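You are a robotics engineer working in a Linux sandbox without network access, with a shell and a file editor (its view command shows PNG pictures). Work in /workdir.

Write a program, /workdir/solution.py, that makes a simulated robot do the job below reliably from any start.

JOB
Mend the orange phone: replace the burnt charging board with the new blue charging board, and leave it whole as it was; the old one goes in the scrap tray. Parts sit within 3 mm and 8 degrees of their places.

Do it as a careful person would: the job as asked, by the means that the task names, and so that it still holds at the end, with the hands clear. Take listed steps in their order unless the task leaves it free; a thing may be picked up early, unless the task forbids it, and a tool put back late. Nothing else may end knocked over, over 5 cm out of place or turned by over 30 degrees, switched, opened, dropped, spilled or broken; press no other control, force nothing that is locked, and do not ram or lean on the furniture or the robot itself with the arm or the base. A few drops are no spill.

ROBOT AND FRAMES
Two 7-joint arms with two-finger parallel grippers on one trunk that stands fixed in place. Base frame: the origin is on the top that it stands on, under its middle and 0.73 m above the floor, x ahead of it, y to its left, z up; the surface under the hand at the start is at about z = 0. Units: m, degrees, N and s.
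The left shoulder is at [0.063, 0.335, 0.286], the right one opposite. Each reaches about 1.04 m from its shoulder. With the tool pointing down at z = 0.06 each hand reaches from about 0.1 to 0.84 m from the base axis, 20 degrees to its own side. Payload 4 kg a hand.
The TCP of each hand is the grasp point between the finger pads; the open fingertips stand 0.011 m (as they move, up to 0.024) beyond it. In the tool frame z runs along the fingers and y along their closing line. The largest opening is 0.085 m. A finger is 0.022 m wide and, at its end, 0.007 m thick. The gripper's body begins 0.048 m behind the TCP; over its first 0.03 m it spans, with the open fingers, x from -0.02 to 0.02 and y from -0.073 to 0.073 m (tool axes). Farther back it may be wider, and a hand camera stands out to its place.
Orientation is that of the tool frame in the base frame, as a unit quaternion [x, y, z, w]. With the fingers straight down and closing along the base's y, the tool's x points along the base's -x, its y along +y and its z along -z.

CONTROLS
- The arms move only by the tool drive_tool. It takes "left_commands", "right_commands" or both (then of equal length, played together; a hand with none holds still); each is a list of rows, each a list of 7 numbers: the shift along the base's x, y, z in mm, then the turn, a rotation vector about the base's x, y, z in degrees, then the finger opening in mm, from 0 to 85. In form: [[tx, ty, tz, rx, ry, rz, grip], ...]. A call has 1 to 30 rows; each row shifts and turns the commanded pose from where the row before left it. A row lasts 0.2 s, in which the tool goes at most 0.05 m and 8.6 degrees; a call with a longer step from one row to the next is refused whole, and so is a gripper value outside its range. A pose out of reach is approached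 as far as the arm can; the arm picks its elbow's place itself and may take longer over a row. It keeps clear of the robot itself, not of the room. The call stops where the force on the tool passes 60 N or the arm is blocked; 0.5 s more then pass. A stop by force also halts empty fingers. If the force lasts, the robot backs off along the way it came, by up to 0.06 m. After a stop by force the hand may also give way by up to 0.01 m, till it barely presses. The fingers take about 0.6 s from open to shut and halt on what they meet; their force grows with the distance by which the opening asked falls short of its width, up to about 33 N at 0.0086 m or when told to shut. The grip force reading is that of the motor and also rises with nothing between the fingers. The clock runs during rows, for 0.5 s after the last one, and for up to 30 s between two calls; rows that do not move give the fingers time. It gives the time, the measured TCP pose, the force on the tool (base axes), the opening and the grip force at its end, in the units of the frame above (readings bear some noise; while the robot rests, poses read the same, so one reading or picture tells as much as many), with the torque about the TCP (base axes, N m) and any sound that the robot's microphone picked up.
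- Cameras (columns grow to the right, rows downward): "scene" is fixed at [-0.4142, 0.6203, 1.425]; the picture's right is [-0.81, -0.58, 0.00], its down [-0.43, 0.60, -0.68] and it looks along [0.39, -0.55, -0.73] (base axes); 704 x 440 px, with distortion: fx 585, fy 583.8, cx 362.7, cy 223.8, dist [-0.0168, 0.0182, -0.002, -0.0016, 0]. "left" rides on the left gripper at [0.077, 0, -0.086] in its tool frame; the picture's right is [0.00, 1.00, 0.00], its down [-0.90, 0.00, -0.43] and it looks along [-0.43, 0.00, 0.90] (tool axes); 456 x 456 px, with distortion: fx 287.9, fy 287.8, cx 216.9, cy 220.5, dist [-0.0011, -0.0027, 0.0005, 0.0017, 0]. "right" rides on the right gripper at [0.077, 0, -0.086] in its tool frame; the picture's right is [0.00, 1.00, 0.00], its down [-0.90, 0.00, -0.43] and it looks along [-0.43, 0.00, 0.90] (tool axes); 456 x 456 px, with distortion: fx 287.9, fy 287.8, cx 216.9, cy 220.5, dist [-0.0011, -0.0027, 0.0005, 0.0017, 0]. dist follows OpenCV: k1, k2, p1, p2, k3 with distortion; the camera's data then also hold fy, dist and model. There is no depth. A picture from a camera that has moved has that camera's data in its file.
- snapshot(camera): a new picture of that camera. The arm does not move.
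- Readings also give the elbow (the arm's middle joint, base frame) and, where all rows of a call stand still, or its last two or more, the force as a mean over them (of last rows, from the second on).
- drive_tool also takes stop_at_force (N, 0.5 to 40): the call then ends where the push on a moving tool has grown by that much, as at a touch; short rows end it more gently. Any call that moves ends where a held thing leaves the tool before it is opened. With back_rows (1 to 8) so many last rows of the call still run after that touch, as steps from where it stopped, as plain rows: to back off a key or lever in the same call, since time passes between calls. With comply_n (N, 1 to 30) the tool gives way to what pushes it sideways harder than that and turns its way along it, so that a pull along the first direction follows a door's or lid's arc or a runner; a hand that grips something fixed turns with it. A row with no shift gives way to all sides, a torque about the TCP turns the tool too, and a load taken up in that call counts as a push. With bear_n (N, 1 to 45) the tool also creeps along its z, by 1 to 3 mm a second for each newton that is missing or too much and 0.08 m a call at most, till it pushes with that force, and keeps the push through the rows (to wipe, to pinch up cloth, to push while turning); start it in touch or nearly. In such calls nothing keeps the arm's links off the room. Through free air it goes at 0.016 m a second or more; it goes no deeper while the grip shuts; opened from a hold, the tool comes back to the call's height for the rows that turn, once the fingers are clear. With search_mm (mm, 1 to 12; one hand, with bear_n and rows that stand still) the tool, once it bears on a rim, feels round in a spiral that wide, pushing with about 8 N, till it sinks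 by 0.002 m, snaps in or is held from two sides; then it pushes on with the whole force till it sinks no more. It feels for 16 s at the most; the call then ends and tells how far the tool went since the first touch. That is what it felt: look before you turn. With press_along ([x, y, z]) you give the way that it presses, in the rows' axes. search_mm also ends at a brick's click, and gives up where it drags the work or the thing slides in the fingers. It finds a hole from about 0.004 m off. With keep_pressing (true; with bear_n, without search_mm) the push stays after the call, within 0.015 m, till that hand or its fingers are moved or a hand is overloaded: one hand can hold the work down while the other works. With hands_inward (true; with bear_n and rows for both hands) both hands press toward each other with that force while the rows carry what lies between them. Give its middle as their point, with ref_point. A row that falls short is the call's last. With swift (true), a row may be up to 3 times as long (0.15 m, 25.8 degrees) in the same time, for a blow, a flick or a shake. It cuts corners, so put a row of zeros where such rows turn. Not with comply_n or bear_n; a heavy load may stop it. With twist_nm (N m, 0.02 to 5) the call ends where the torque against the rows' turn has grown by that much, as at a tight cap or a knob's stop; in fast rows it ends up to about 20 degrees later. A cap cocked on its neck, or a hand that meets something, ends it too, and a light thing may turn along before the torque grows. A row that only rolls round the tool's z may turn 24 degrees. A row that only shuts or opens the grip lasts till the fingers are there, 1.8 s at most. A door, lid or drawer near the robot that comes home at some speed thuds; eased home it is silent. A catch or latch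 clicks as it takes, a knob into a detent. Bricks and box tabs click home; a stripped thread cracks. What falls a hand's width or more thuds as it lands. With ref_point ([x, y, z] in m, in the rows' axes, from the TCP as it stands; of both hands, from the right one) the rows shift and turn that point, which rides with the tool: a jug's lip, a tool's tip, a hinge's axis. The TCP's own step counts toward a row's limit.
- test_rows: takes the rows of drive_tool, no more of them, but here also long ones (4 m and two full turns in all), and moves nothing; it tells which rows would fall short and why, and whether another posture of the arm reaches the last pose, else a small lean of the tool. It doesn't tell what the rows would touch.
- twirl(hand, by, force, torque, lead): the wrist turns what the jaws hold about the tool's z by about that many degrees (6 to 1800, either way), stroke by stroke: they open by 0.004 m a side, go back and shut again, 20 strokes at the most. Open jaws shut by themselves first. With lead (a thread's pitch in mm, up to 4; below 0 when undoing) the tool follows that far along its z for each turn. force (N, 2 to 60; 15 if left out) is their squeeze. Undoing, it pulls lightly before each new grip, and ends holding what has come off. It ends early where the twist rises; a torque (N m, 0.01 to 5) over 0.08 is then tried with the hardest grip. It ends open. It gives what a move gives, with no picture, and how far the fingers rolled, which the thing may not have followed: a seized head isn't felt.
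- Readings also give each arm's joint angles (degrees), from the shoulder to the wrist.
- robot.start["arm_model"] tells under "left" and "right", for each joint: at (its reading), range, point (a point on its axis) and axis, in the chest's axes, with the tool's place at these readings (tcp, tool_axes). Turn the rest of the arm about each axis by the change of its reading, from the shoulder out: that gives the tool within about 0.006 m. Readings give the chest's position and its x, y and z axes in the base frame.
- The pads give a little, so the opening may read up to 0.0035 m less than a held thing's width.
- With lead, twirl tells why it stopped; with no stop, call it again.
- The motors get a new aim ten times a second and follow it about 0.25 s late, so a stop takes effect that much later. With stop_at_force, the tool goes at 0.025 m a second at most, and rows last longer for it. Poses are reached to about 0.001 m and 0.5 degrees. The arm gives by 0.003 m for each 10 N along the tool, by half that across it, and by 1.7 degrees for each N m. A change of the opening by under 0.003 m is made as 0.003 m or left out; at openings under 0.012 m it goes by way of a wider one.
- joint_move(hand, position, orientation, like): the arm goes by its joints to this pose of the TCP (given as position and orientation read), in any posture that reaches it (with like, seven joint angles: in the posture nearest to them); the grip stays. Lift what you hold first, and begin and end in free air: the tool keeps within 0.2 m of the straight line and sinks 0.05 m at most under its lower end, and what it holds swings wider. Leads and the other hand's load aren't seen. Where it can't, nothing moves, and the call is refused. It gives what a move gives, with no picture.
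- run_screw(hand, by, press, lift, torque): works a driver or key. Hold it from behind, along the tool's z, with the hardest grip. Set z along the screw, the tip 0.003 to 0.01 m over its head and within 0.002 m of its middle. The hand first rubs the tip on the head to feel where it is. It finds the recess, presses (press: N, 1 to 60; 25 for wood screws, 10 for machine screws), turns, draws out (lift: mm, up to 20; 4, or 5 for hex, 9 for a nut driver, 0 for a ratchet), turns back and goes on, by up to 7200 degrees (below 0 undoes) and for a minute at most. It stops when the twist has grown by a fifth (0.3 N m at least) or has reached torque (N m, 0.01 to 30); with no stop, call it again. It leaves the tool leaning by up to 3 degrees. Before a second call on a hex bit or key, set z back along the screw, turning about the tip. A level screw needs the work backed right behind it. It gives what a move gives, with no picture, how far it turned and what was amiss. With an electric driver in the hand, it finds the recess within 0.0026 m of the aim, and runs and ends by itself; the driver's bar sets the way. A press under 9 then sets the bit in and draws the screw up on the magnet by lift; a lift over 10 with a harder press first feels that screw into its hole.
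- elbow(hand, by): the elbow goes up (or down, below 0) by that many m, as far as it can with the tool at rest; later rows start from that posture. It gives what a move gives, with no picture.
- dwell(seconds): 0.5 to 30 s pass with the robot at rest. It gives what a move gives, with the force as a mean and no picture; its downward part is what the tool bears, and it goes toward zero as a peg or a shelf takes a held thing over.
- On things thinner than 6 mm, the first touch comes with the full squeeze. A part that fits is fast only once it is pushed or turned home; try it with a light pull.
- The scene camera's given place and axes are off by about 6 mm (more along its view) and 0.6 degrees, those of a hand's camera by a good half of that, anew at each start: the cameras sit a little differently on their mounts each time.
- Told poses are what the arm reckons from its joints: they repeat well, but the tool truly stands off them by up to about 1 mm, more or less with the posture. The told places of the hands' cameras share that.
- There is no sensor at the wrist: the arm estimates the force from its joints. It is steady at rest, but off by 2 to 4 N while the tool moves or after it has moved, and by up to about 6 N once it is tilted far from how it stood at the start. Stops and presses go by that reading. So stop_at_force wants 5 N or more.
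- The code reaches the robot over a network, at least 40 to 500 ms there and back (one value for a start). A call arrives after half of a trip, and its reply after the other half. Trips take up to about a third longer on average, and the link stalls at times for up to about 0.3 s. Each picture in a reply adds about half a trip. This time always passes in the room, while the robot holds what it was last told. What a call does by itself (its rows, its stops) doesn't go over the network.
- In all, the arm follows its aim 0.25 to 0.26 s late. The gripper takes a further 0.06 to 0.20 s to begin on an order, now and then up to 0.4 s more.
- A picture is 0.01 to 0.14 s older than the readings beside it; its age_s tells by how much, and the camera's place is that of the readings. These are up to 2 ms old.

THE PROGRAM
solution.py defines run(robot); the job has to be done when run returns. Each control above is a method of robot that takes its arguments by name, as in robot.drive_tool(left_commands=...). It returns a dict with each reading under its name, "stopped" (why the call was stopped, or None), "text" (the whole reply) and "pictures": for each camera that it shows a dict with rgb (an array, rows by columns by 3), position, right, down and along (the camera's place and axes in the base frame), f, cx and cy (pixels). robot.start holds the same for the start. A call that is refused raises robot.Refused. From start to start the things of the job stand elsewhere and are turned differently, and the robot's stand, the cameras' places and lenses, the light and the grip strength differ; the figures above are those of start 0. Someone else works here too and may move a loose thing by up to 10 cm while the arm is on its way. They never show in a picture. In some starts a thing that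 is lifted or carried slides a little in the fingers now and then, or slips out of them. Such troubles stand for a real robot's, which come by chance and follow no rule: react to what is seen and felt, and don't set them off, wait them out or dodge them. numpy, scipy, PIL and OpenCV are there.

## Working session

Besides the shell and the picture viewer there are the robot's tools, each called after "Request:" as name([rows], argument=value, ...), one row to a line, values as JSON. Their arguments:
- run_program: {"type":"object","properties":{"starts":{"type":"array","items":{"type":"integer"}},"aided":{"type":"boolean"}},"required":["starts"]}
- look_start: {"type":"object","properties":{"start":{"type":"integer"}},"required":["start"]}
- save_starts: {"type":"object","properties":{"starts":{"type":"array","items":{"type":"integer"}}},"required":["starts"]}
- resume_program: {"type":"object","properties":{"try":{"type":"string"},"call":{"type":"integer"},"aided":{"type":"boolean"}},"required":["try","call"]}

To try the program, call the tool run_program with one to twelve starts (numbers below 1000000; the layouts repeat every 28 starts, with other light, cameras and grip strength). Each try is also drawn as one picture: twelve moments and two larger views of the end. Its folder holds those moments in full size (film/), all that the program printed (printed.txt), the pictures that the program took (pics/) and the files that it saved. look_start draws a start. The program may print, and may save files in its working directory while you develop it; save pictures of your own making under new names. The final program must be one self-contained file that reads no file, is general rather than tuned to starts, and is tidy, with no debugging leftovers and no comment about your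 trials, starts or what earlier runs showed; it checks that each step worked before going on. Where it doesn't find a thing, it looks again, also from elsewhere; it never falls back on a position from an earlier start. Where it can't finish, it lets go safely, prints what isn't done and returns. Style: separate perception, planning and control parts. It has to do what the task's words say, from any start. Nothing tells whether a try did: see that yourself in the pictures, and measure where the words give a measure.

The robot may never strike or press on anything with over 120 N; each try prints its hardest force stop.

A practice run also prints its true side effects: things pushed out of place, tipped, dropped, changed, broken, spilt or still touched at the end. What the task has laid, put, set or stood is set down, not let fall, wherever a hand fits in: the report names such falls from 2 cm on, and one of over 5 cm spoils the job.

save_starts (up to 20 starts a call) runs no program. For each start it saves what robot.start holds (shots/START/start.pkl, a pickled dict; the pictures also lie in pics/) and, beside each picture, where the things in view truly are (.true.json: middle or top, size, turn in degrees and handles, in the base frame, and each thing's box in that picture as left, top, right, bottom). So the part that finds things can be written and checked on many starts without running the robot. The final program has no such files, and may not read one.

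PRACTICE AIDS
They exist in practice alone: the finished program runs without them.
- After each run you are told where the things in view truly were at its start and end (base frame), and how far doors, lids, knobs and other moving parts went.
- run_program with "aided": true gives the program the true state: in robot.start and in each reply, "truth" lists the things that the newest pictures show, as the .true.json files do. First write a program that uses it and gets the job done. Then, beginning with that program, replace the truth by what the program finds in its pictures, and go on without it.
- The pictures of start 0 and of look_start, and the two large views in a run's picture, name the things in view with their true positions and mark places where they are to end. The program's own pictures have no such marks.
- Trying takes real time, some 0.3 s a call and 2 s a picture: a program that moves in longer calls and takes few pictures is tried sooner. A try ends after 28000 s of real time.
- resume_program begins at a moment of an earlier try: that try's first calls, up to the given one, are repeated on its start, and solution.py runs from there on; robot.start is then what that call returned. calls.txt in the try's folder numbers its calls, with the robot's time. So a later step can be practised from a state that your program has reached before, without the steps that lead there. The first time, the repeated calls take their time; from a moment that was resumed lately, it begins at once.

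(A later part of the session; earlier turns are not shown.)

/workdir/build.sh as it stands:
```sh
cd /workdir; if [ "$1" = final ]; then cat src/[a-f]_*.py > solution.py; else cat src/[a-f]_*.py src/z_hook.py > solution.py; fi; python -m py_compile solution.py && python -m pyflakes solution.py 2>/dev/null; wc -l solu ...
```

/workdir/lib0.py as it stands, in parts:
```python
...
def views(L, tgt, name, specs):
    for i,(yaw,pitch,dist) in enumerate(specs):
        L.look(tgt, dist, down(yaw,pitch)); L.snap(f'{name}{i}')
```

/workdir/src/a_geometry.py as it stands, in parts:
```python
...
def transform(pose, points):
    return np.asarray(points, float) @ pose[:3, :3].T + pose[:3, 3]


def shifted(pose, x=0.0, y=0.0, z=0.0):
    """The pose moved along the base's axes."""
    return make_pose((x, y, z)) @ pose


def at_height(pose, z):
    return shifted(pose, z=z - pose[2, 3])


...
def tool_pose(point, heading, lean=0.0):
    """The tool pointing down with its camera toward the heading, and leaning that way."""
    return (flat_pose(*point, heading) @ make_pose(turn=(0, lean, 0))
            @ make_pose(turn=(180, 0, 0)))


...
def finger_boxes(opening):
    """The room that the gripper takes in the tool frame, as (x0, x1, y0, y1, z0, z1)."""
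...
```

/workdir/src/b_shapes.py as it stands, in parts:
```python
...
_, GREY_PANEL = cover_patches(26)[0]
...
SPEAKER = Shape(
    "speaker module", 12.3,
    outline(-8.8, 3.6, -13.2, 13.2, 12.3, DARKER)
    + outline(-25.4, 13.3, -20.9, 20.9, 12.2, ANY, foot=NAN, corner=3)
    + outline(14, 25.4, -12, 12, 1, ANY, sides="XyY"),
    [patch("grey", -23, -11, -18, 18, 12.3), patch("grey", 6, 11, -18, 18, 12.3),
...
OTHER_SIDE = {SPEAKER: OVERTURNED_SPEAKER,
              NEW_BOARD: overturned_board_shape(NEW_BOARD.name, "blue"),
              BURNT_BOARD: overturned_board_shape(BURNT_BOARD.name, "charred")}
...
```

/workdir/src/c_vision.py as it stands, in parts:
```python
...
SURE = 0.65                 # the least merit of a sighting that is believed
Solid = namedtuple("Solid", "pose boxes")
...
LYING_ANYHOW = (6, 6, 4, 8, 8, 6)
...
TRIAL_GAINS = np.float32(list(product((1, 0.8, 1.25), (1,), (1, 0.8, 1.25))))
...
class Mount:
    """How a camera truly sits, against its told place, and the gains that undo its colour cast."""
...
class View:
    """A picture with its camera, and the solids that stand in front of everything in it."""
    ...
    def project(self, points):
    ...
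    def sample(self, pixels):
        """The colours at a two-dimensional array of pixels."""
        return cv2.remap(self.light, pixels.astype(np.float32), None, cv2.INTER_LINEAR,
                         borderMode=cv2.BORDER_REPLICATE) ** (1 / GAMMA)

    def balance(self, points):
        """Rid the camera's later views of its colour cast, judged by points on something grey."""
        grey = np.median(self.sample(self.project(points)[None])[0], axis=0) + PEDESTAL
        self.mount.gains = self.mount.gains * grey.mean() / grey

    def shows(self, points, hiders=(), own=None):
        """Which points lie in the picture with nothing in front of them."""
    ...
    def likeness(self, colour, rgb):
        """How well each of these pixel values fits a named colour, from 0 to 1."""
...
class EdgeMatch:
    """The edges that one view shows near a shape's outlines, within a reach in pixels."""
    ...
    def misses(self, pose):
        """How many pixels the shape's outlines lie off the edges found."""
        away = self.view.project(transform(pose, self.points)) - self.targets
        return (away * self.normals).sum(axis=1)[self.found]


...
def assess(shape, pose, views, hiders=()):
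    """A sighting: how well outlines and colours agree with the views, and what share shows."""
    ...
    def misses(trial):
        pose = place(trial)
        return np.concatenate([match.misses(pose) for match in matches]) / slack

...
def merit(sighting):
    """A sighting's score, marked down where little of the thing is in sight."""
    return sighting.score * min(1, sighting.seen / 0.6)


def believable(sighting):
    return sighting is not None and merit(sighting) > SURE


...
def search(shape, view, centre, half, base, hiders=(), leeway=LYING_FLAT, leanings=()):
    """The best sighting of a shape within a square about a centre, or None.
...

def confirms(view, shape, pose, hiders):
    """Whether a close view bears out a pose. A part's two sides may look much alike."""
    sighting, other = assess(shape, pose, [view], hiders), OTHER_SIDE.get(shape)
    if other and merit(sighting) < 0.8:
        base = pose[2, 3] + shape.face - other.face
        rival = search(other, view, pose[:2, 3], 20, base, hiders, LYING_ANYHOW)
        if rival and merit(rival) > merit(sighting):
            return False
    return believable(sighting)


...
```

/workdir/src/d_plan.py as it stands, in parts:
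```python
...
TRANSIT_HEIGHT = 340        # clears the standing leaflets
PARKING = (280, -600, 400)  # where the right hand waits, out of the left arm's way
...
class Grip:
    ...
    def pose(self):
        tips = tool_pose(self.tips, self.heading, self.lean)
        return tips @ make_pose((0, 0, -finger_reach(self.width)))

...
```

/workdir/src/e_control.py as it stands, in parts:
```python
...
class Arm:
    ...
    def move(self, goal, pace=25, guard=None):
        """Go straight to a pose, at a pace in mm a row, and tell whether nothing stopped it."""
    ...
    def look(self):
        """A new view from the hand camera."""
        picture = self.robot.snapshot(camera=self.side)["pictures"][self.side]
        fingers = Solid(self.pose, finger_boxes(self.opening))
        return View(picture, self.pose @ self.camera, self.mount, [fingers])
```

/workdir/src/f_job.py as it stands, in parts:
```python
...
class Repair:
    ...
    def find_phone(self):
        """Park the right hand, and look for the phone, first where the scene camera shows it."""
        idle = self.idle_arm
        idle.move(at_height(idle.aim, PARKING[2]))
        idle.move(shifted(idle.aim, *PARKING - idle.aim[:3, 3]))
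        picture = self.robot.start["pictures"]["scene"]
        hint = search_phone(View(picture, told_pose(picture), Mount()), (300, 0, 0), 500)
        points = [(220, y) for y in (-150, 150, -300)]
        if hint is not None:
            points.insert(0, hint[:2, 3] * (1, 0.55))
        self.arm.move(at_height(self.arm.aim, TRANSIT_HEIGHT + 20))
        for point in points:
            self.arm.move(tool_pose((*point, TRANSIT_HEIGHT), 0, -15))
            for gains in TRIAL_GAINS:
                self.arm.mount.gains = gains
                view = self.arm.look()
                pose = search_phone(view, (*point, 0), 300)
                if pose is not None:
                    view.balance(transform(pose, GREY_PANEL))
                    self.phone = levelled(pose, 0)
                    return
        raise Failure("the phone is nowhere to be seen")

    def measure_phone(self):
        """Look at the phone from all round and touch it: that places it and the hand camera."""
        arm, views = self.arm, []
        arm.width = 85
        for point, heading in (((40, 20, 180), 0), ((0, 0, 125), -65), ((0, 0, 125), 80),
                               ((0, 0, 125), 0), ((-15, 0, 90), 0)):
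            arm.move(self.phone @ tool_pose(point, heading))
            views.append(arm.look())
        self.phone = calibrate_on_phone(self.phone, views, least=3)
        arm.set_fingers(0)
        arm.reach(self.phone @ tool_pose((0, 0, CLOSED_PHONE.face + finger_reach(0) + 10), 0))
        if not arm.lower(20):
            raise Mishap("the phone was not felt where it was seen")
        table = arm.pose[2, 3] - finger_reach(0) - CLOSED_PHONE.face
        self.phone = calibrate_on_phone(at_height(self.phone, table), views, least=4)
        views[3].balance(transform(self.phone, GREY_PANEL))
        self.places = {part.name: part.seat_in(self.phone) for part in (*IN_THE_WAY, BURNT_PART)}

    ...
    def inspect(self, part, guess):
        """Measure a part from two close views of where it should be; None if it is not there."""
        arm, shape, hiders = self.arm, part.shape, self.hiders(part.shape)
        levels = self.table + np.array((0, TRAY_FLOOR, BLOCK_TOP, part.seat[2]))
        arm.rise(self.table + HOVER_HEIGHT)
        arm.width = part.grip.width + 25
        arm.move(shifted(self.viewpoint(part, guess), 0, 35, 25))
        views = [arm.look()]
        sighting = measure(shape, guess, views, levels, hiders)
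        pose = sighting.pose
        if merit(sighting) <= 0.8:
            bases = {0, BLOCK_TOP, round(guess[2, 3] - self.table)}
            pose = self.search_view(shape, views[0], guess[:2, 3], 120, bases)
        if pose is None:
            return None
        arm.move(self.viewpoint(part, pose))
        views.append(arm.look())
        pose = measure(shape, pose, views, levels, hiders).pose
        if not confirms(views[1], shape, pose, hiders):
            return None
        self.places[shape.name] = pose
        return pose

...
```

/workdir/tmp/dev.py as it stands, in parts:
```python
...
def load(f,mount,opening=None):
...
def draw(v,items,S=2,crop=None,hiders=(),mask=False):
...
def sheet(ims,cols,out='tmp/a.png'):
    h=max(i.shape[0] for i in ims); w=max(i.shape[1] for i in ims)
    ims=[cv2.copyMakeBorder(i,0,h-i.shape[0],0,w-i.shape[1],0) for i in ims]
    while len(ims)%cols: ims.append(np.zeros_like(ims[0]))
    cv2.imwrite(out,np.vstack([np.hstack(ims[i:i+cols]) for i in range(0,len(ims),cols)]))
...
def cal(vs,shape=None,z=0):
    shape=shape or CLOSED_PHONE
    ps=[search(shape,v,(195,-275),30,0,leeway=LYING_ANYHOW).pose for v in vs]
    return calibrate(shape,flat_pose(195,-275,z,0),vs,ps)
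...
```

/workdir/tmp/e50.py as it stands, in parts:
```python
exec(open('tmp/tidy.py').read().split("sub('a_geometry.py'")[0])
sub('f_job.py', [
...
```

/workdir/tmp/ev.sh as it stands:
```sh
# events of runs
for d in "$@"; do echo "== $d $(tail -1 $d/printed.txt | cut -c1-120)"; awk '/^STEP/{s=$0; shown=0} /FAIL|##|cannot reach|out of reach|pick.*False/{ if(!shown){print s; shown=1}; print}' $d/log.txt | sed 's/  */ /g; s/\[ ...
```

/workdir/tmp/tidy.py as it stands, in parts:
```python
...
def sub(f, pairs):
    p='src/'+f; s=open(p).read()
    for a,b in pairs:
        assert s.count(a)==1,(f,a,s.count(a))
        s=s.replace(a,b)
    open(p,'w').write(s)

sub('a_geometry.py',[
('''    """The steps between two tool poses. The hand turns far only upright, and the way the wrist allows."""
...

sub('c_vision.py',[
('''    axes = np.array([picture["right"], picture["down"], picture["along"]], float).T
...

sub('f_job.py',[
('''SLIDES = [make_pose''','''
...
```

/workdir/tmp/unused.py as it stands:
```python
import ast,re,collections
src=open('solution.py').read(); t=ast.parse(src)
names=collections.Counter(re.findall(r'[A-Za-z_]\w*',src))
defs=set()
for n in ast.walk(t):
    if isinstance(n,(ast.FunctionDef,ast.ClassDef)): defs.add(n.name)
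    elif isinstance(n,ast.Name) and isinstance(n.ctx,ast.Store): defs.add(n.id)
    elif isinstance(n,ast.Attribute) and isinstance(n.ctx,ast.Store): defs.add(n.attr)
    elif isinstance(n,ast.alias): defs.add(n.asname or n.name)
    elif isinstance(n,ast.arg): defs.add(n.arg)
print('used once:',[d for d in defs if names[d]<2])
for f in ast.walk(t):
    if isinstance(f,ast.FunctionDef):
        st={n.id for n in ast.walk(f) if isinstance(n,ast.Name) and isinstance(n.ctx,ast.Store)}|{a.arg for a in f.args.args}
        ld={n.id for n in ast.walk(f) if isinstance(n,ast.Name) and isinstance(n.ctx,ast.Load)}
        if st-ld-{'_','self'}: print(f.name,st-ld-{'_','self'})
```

```bash
cd /workdir && grep -n "^DROP_\|^ATTEMPTS\|^FLIP" src/z_hook.py && python - <<'EOF'
import glob,re
for d in sorted(glob.glob('runs/053_*')):
    L=open(d+'/log.txt').read().split('\n'); low={}
    for i,l in enumerate(L):
        m=re.match(r'\s+merit ([\d.]+) ([\d.]+) confirms$',l)
        if m:
            n=re.search(r"inspect \('([^']+)'",L[i+1])
            if n: k=n[1].split()[0]; low[k]=min(low.get(k,1),round(float(m[1])*min(1,float(m[2])/.6),2))
    g=[l for l in L if '>> measure_phone' in l][-1]
    print(d[5:],low,'gains',g[g.rfind('(['):])
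EOF
N=16 W=150 sh tmp/ev.sh runs/045_start155
```

```text
67:DROP_CHANCE = 0
85:DROP_SEED, DROP_MAX, DROP_PARTS = 2, 1, ("battery", "speaker")
86:ATTEMPTS = 7
94:FLIP = False
053_start1 {'back': 0.91, 'battery': 0.98, 'speaker': 0.92, 'burnt': 0.98, 'new': 0.93} gains ([1.  , 1.01, 1.  ], dtype=float32))
053_start1000 {'back': 0.91, 'battery': 0.91, 'speaker': 0.91, 'burnt': 0.96, 'new': 0.91} gains ([1.1 , 0.99, 0.92], dtype=float32))
053_start1003 {'back': 0.96, 'battery': 0.96, 'speaker': 0.93, 'burnt': 0.96, 'new': 0.92} gains ([0.99, 1.01, 1.  ], dtype=float32))
053_start1015 {'back': 0.91, 'battery': 0.94, 'speaker': 0.88, 'burnt': 0.95, 'new': 0.84} gains ([1., 1., 1.], dtype=float32))
053_start1045 {'back': 0.88, 'battery': 0.91, 'speaker': 0.69, 'burnt': 0.92, 'new': 0.95} gains ([0.97, 0.98, 1.06], dtype=float32))
053_start1064 {'back': 0.96, 'battery': 0.92, 'speaker': 0.9, 'burnt': 0.96, 'new': 0.92} gains ([1.02, 1.02, 0.96], dtype=float32))
053_start1092 {'back': 0.95, 'battery': 0.96, 'speaker': 0.93, 'burnt': 0.96, 'new': 0.93} gains ([1.03, 1.  , 0.97], dtype=float32))
053_start1100 {'back': 0.94, 'battery': 0.94, 'speaker': 0.9, 'burnt': 0.96, 'new': 0.87} gains ([1.03, 1.  , 0.98], dtype=float32))
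053_start1105 {'back': 0.97, 'battery': 0.96, 'speaker': 0.93, 'burnt': 0.95, 'new': 0.94} gains ([0.99, 1.01, 1.  ], dtype=float32))
053_start151 {'back': 0.93, 'battery': 0.95, 'speaker': 0.93, 'burnt': 0.97, 'new': 0.84} gains ([0.83, 1.04, 1.21], dtype=float32))
== runs/045_start155 The phone is mended.
STEP take_out battery
 ## FORCED DROP battery [122.65 -94.29 47.9 42.11 -0.08 -0.03]
 !! FAIL take_out the battery slipped out of the fingers
STEP take_out speaker
 ## FORCED DROP speaker [249.67 -215.02 47.02 -0.16 -0.14 0.08]
 !! FAIL take_out the speaker slipped out of the fingers
 >> track_down ('## FOUND', 'speaker', 'OVERTURNED', ([230., -206., 11., 1., 1., 27.]))
 >> pick ('speaker', False, (3, 0, 2), 0)
 >> draw_clear ('## DRAG', 'speaker', ([229.73, -205.86, 10.67, 0.82, 0.94, 26.88]), ([191.1 , -195.51]))
 >> pick ('speaker', False, (9, 0, 3), 0)
 >> draw_clear ('## DRAG', 'speaker', ([209.32, -203.33, 3.29, 4.32, 1.74, 6.75]), ([192. , -193.33]))
 >> turn_over ('## TURNED', 'speaker')
STEP put_in speaker
 ## FORCED DROP speaker [197.7 -28.74 28.9 -90. 0.16 0. ]
 !! FAIL pick the speaker slipped out of the fingers
STEP put_in battery
```

View /workdir/runs/053_start151/film.png

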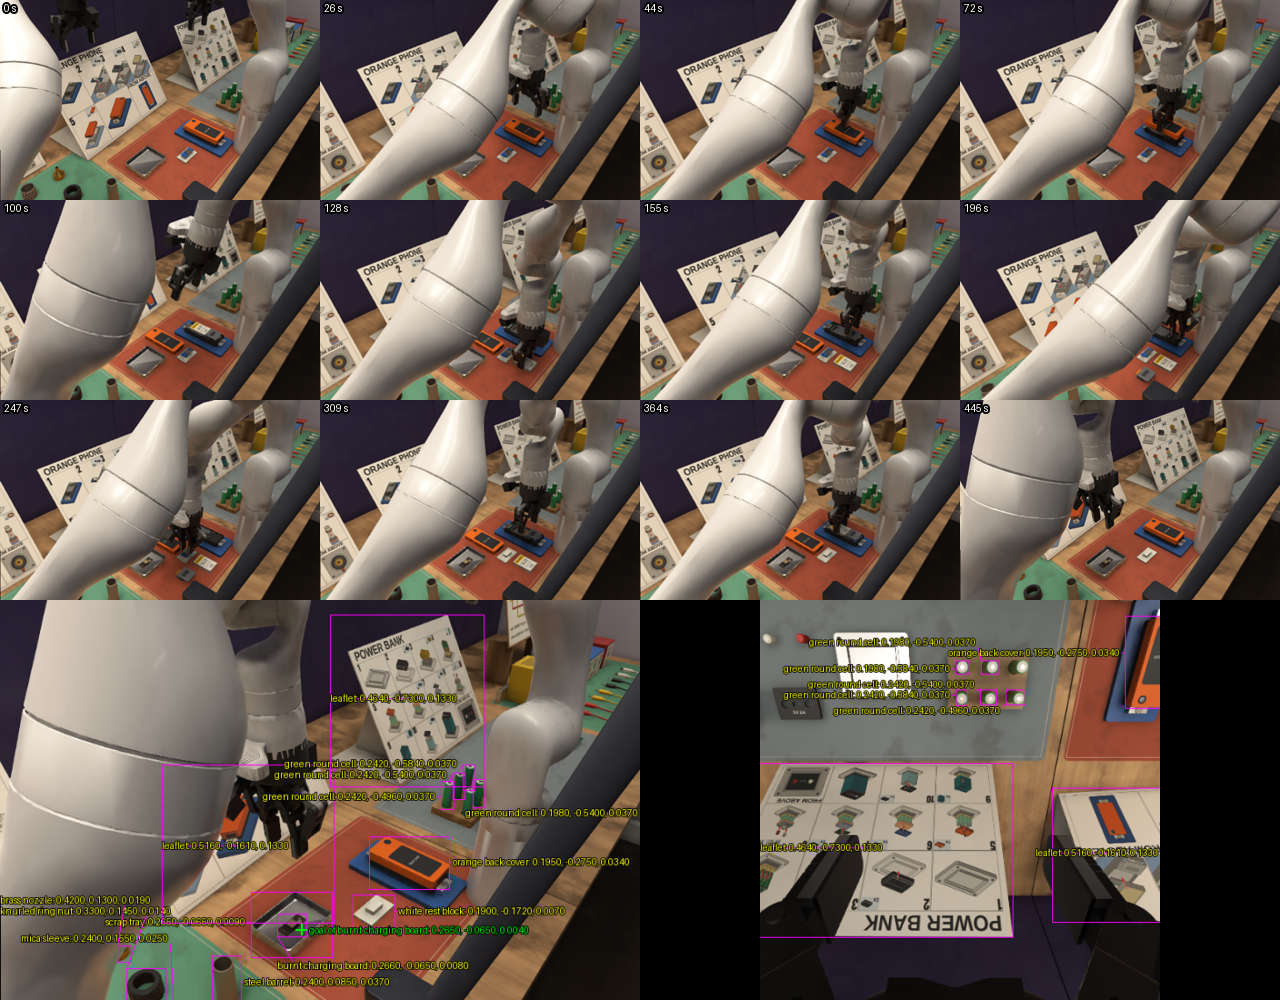

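```bash
cd /workdir && grep -E "STEP|VIEW|merit|inspect \(" runs/053_start1045/log.txt | awk '/STEP/{p=($0~/speaker/)} p' | grep -B1 -A1 -E "confirms|search" | grep -v "^--" | cut -c1-150 | head -40
```

```text
  VIEW 19 call 69 take_out/find_room/survey
     merit 0.99 1.00 search
     merit 0.99 1.00 search_view
     merit 0.98 1.00 search
     merit 0.98 1.00 search_view
  VIEW 20 call 72 take_out/locate/recognise/inspect
  VIEW 21 call 74 take_out/locate/recognise/inspect
     merit 0.48 0.86 search
     merit 0.69 1.00 confirms
  >> inspect ('speaker module', ([ 164.51, -275.12,   25.92,    0.07,    0.01,   -0.  ]), 'seat', ([ 0.84, -0.03,  0.05,  0.03,  0.03,  0.05]))
  VIEW 24 call 91 take_out/locate/recognise/inspect
     merit 0.95 1.00 confirms
  >> inspect ('speaker module', ([182.91, -82.96,  -0.04,   0.08,  -0.  ,  -0.01]), 'seat', ([ 19.35, 192.15, -25.75,   0.05,   0.01,   0.04]))
  VIEW 36 call 139 put_in/locate_upright/track_down/recognise/inspect
     merit 0.96 1.00 confirms
  >> inspect ('speaker module', ([182.92, -83.07,  -0.07,  -0.09,   0.  ,  -0.  ]), 'seat', ([ 19.35, 192.03, -25.78,  -0.12,   0.02,   0.05]))
  VIEW 39 call 158 put_in/locate/recognise/inspect
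     merit 0.94 1.00 confirms
  >> inspect ('speaker module', ([ 164.51, -275.42,   27.31,   -0.09,    0.3 ,    0.3 ]), 'seat', ([ 0.84, -0.33,  1.44, -0.13,  0.31,  0.35]))
  VIEW 41 call 172 put_in/locate/recognise/inspect
     merit 0.98 1.00 confirms
  >> inspect ('speaker module', ([ 163.75, -274.97,   25.94,    0.07,    0.02,   -0.01]), 'seat', ([0.08, 0.12, 0.07, 0.04, 0.03, 0.04]))
```

```bash
cd /workdir && cat > tmp/sp.py <<'EOF'
exec(open('tmp/data.py').read())
def view(run,n):
    d=pickle.load(open(f'runs/{run}/v{n:03d}.pkl','rb')); m=Mount(); m.error=d['mount']; m.gains=d.get('gains',m.gains)
    v=load(f'runs/{run}/v{n:03d}.pkl',m); nx=pickle.load(open(f'runs/{run}/v{n+1:03d}.pkl','rb')); return v,nx
def parts(shape,P,v,H=()):
    m=EdgeMatch(v,shape,P,2,H); e=m.clarity@np.exp(-.5*m.misses(P)**2)/len(m.points); out=[]
    for c,pts in shape.patches:
        p=transform(P,pts); p=p[v.shows(p,H,Solid(P,shape.boxes))]; rgb=v.sample(v.project(p)[None]); l=np.log(rgb+6)[0]
        out.append((c,round(float(v.likeness(c,rgb).mean()),2),np.r_[np.median(l[:,0]-l[:,1]),np.median(l[:,1]-l[:,2]),np.median(rgb.mean(-1))/v.brightness]))
    return e,out
if __name__=='__main__':
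    ims=[]
    for run,n,S in (('053_start1045',21,SPEAKER),('053_start1045',20,SPEAKER),('053_start1015',21,SPEAKER)):
        v,nx=view(run,n); P=view(run,21)[1]['places'][S.name]; e,c=parts(S,P,v); print(run,n,'edges',round(e,2),c,v.brightness)
        u=v.project(P[:3,3]); ims.append(draw(v,[(S,P)],S=3,crop=(u[0],u[1],75)))
    sheet(ims,3)
EOF
python tmp/sp.py
```

```text
053_start1045 21 edges 0.69 [('grey', 1.0, array([-0.03, -0.04,  0.77], dtype=float32)), ('grey', 1.0, array([-0.01, -0.04,  0.58], dtype=float32)), ('grey', 1.0, array([-0.03, -0.05,  0.54], dtype=float32)), ('grey', 1.0, array([-0.02, -0.06,  0.42], dtype=float32)), ('amber', 1.0, array([0.45, 0.7 , 0.96], dtype=float32))] 58.6024
053_start1045 20 edges 0.91 [('grey', 1.0, array([-0.02, -0.04,  0.78], dtype=float32)), ('grey', 1.0, array([-0.02, -0.02,  0.79], dtype=float32)), ('grey', 1.0, array([-0.03, -0.06,  0.53], dtype=float32)), ('grey', 1.0, array([-0.02, -0.04,  0.81], dtype=float32)), ('amber', 1.0, array([0.43, 0.58, 0.88], dtype=float32))] 65.196526
053_start1015 21 edges 0.77 [('grey', 1.0, array([-0.02, -0.02,  0.92], dtype=float32)), ('grey', 1.0, array([-0.02, -0.02,  0.84], dtype=float32)), ('grey', 1.0, array([-0.  , -0.04,  0.71], dtype=float32)), ('grey', 1.0, array([-0.02, -0.01,  0.9 ], dtype=float32)), ('amber', 1.0, array([0.43, 0.53, 0.92], dtype=float32))] 84.005974
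```

View /workdir/tmp/a.png

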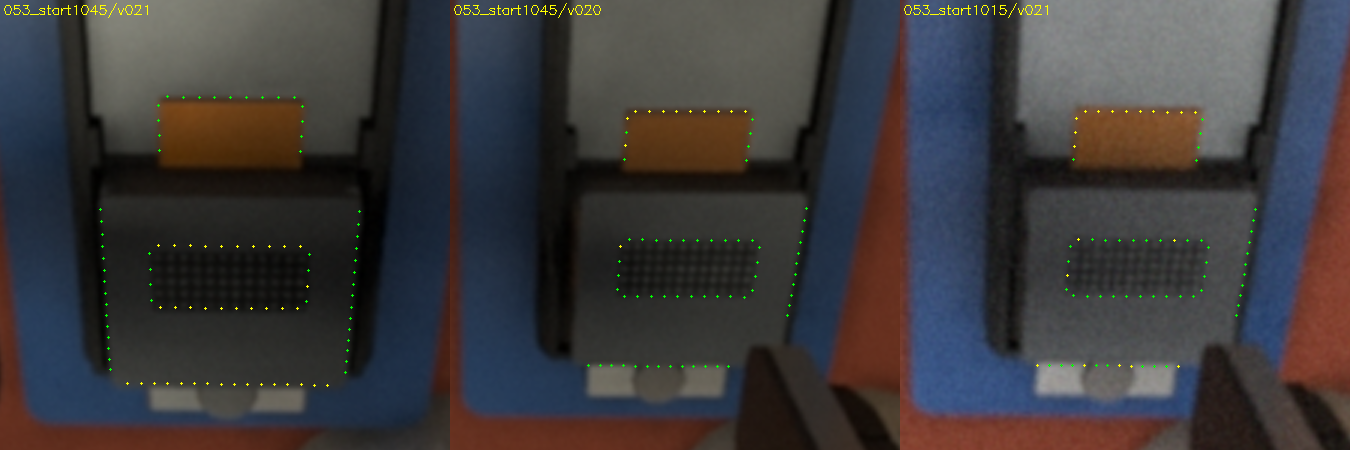

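```bash
cd /workdir && python - <<'EOF'
import glob,re,collections
out=collections.defaultdict(list)
for d in sorted(glob.glob('runs/03[4-9]*')+glob.glob('runs/0[45]*')):
    try: L=open(d+'/log.txt').read().split('\n')
    except: continue
    view=step=None
    for i,l in enumerate(L):
        if l.startswith('STEP'): step=l[5:]
        m=re.match(r'  VIEW (\d+)',l)
        if m: view=int(m[1])
        m=re.match(r'\s+merit ([\d.]+) ([\d.]+) confirms$',l)
        if m:
            a=float(m[1])*min(1,float(m[2])/.6)
            if 0.4<a<=0.65: out[d[5:],step].append((view,round(a,2)))
for k,v in out.items(): print(k,v[:6])
EOF
```

```text
('040_start127', 'scrap burnt charging board') [(102, 0.64), (112, 0.63), (115, 0.58), (120, 0.63), (123, 0.64), (145, 0.58)]
('040_start130', 'scrap burnt charging board') [(87, 0.45)]
('041_start125', 'put_in new charging board') [(49, 0.6), (57, 0.61), (65, 0.59), (73, 0.6), (81, 0.59), (89, 0.59)]
('042_start144', 'put_in new charging board') [(35, 0.41)]
('043_start148', 'put_in new charging board') [(36, 0.46)]
```

```bash
cd /workdir && cat > tmp/e51.py <<'EOF'
exec(open('tmp/tidy.py').read().split("sub('a_geometry.py'")[0])
sub('c_vision.py', [
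('''def confirms(view, shape, pose, hiders):
    """Whether a close view bears out a pose. A part's two sides may look much alike."""
    sighting, other = assess(shape, pose, [view], hiders), OTHER_SIDE.get(shape)
    if other and merit(sighting) < 0.8:
        base = pose[2, 3] + shape.face - other.face
        rival = search(other, view, pose[:2, 3], 20, base, hiders, LYING_ANYHOW)
        if rival and merit(rival) > merit(sighting):
            return False
    return believable(sighting)
''','''def confirms(views, shape, pose, hiders):
    """Whether close views, above all the newest, bear out a pose.

    A part's two sides may look much alike, so a doubtful sighting must beat the other side's.
    """
    newest, other = merit(assess(shape, pose, views[-1:], hiders)), OTHER_SIDE.get(shape)
    if other and newest < 0.8:
        base = pose[2, 3] + shape.face - other.face
        rival = search(other, views[-1], pose[:2, 3], 20, base, hiders, LYING_ANYHOW)
        if rival and merit(rival) > newest:
            return False
    return newest > SURE or (newest > 0.5 and believable(assess(shape, pose, views, hiders)))
'''),
])
sub('f_job.py', [
("confirms(views[1], shape, pose, hiders)", "confirms(views, shape, pose, hiders)"),
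('''        """Park the right hand, and look for the phone, first where the scene camera shows it."""
        idle = self.idle_arm
        idle.move(at_height(idle.aim, PARKING[2]))
        idle.move(shifted(idle.aim, *PARKING - idle.aim[:3, 3]))
''','''        """Park the right hand, and look for the phone, first where the scene camera shows it."""
        arm, idle = self.arm, self.idle_arm
        idle.move(at_height(idle.aim, PARKING[2]))
        idle.move(shifted(idle.aim, *PARKING - idle.aim[:3, 3]))
'''),
('''        self.arm.move(at_height(self.arm.aim, TRANSIT_HEIGHT + 20))
        for point in points:
            self.arm.move(tool_pose((*point, TRANSIT_HEIGHT), 0, -15))
            for gains in TRIAL_GAINS:
                self.arm.mount.gains = gains
                view = self.arm.look()
''','''        arm.move(at_height(arm.aim, TRANSIT_HEIGHT + 20))
        for point in points:
            arm.move(tool_pose((*point, TRANSIT_HEIGHT), 0, -15))
            for gains in TRIAL_GAINS:
                arm.mount.gains = gains
                view = arm.look()
'''),
('''        views[3].balance(transform(self.phone, GREY_PANEL))
''','''        views[-1].balance(transform(self.phone, GREY_PANEL))
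'''),
])
EOF
python - <<'EOF'
exec(open('/workdir/tmp/data.py').read())
# is the panel wholly in sight in the last calibration view, and as good a reference there?
seen=pickle.load(open('tmp/cast.pkl','rb')); D={d['st']:d for d in pickle.load(open('tmp/cast3.pkl','rb'))}; R={3:[],4:[]}; share=[]
for st,(d,r) in seen.items():
    ds=[pickle.load(open(f'{d}/v{i:03d}.pkl','rb')) for i in range(1,15)]; cal=[x for x in ds if 'measure_phone' in x['tag']][-5:]
    for k in R:
        m=Mount(); m.error=ds[13]['mount']; x=cal[k]; v=View(x['pic'],x['told'],m,[Solid(x['tool'],finger_boxes(85))]); p=transform(ds[13]['phone'],GREY_PANEL)
        v.balance(p); l=np.log((D[st]['grey']+14)*m.gains); R[k].append(l[:2]-l[1:])
    share.append(v.shows(p).mean())
np.set_printoptions(precision=3)
for k in R: print(k,np.mean(R[k],0),np.std(R[k],0),np.min(R[k],0),np.max(R[k],0))
print('in sight',min(share))
EOF
```

```text
3 [-0.021 -0.02 ] [0.006 0.006] [-0.036 -0.036] [-0.001 -0.006]
4 [-0.022 -0.018] [0.006 0.007] [-0.039 -0.038] [-0.006 -0.   ]
in sight 1.0
```

```bash
cd /workdir && python tmp/e51.py && sh build.sh final && echo "long lines:" && awk 'length>100' solution.py && echo "unused:" && python tmp/unused.py; echo "leftovers:"; grep -nE "DROP_|pickle|_L\(|open\(|truth|FLIP|debug|TODO|start [0-9]|trial|earlier" solution.py; grep -n "print(" solution.py; python -m pycodestyle --max-line-length=100 solution.py 2>&1 | head; rm -rf tmp/src_054; cp -r src tmp/src_054; cp solution.py tmp/final_054.py
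```

```text
1622 solution.py
long lines:
unused:
used once: []
leftovers:
517:    def misses(trial):
518:        pose = place(trial)
1598:                print(f"Trying again: {mishap}.")
1619:        print("The phone is mended.")
1621:        print(f"Stopped: {failure}. Not done: {'; '.join(step[0] for step in steps)}.")
python3.13: No module named pycodestyle
```

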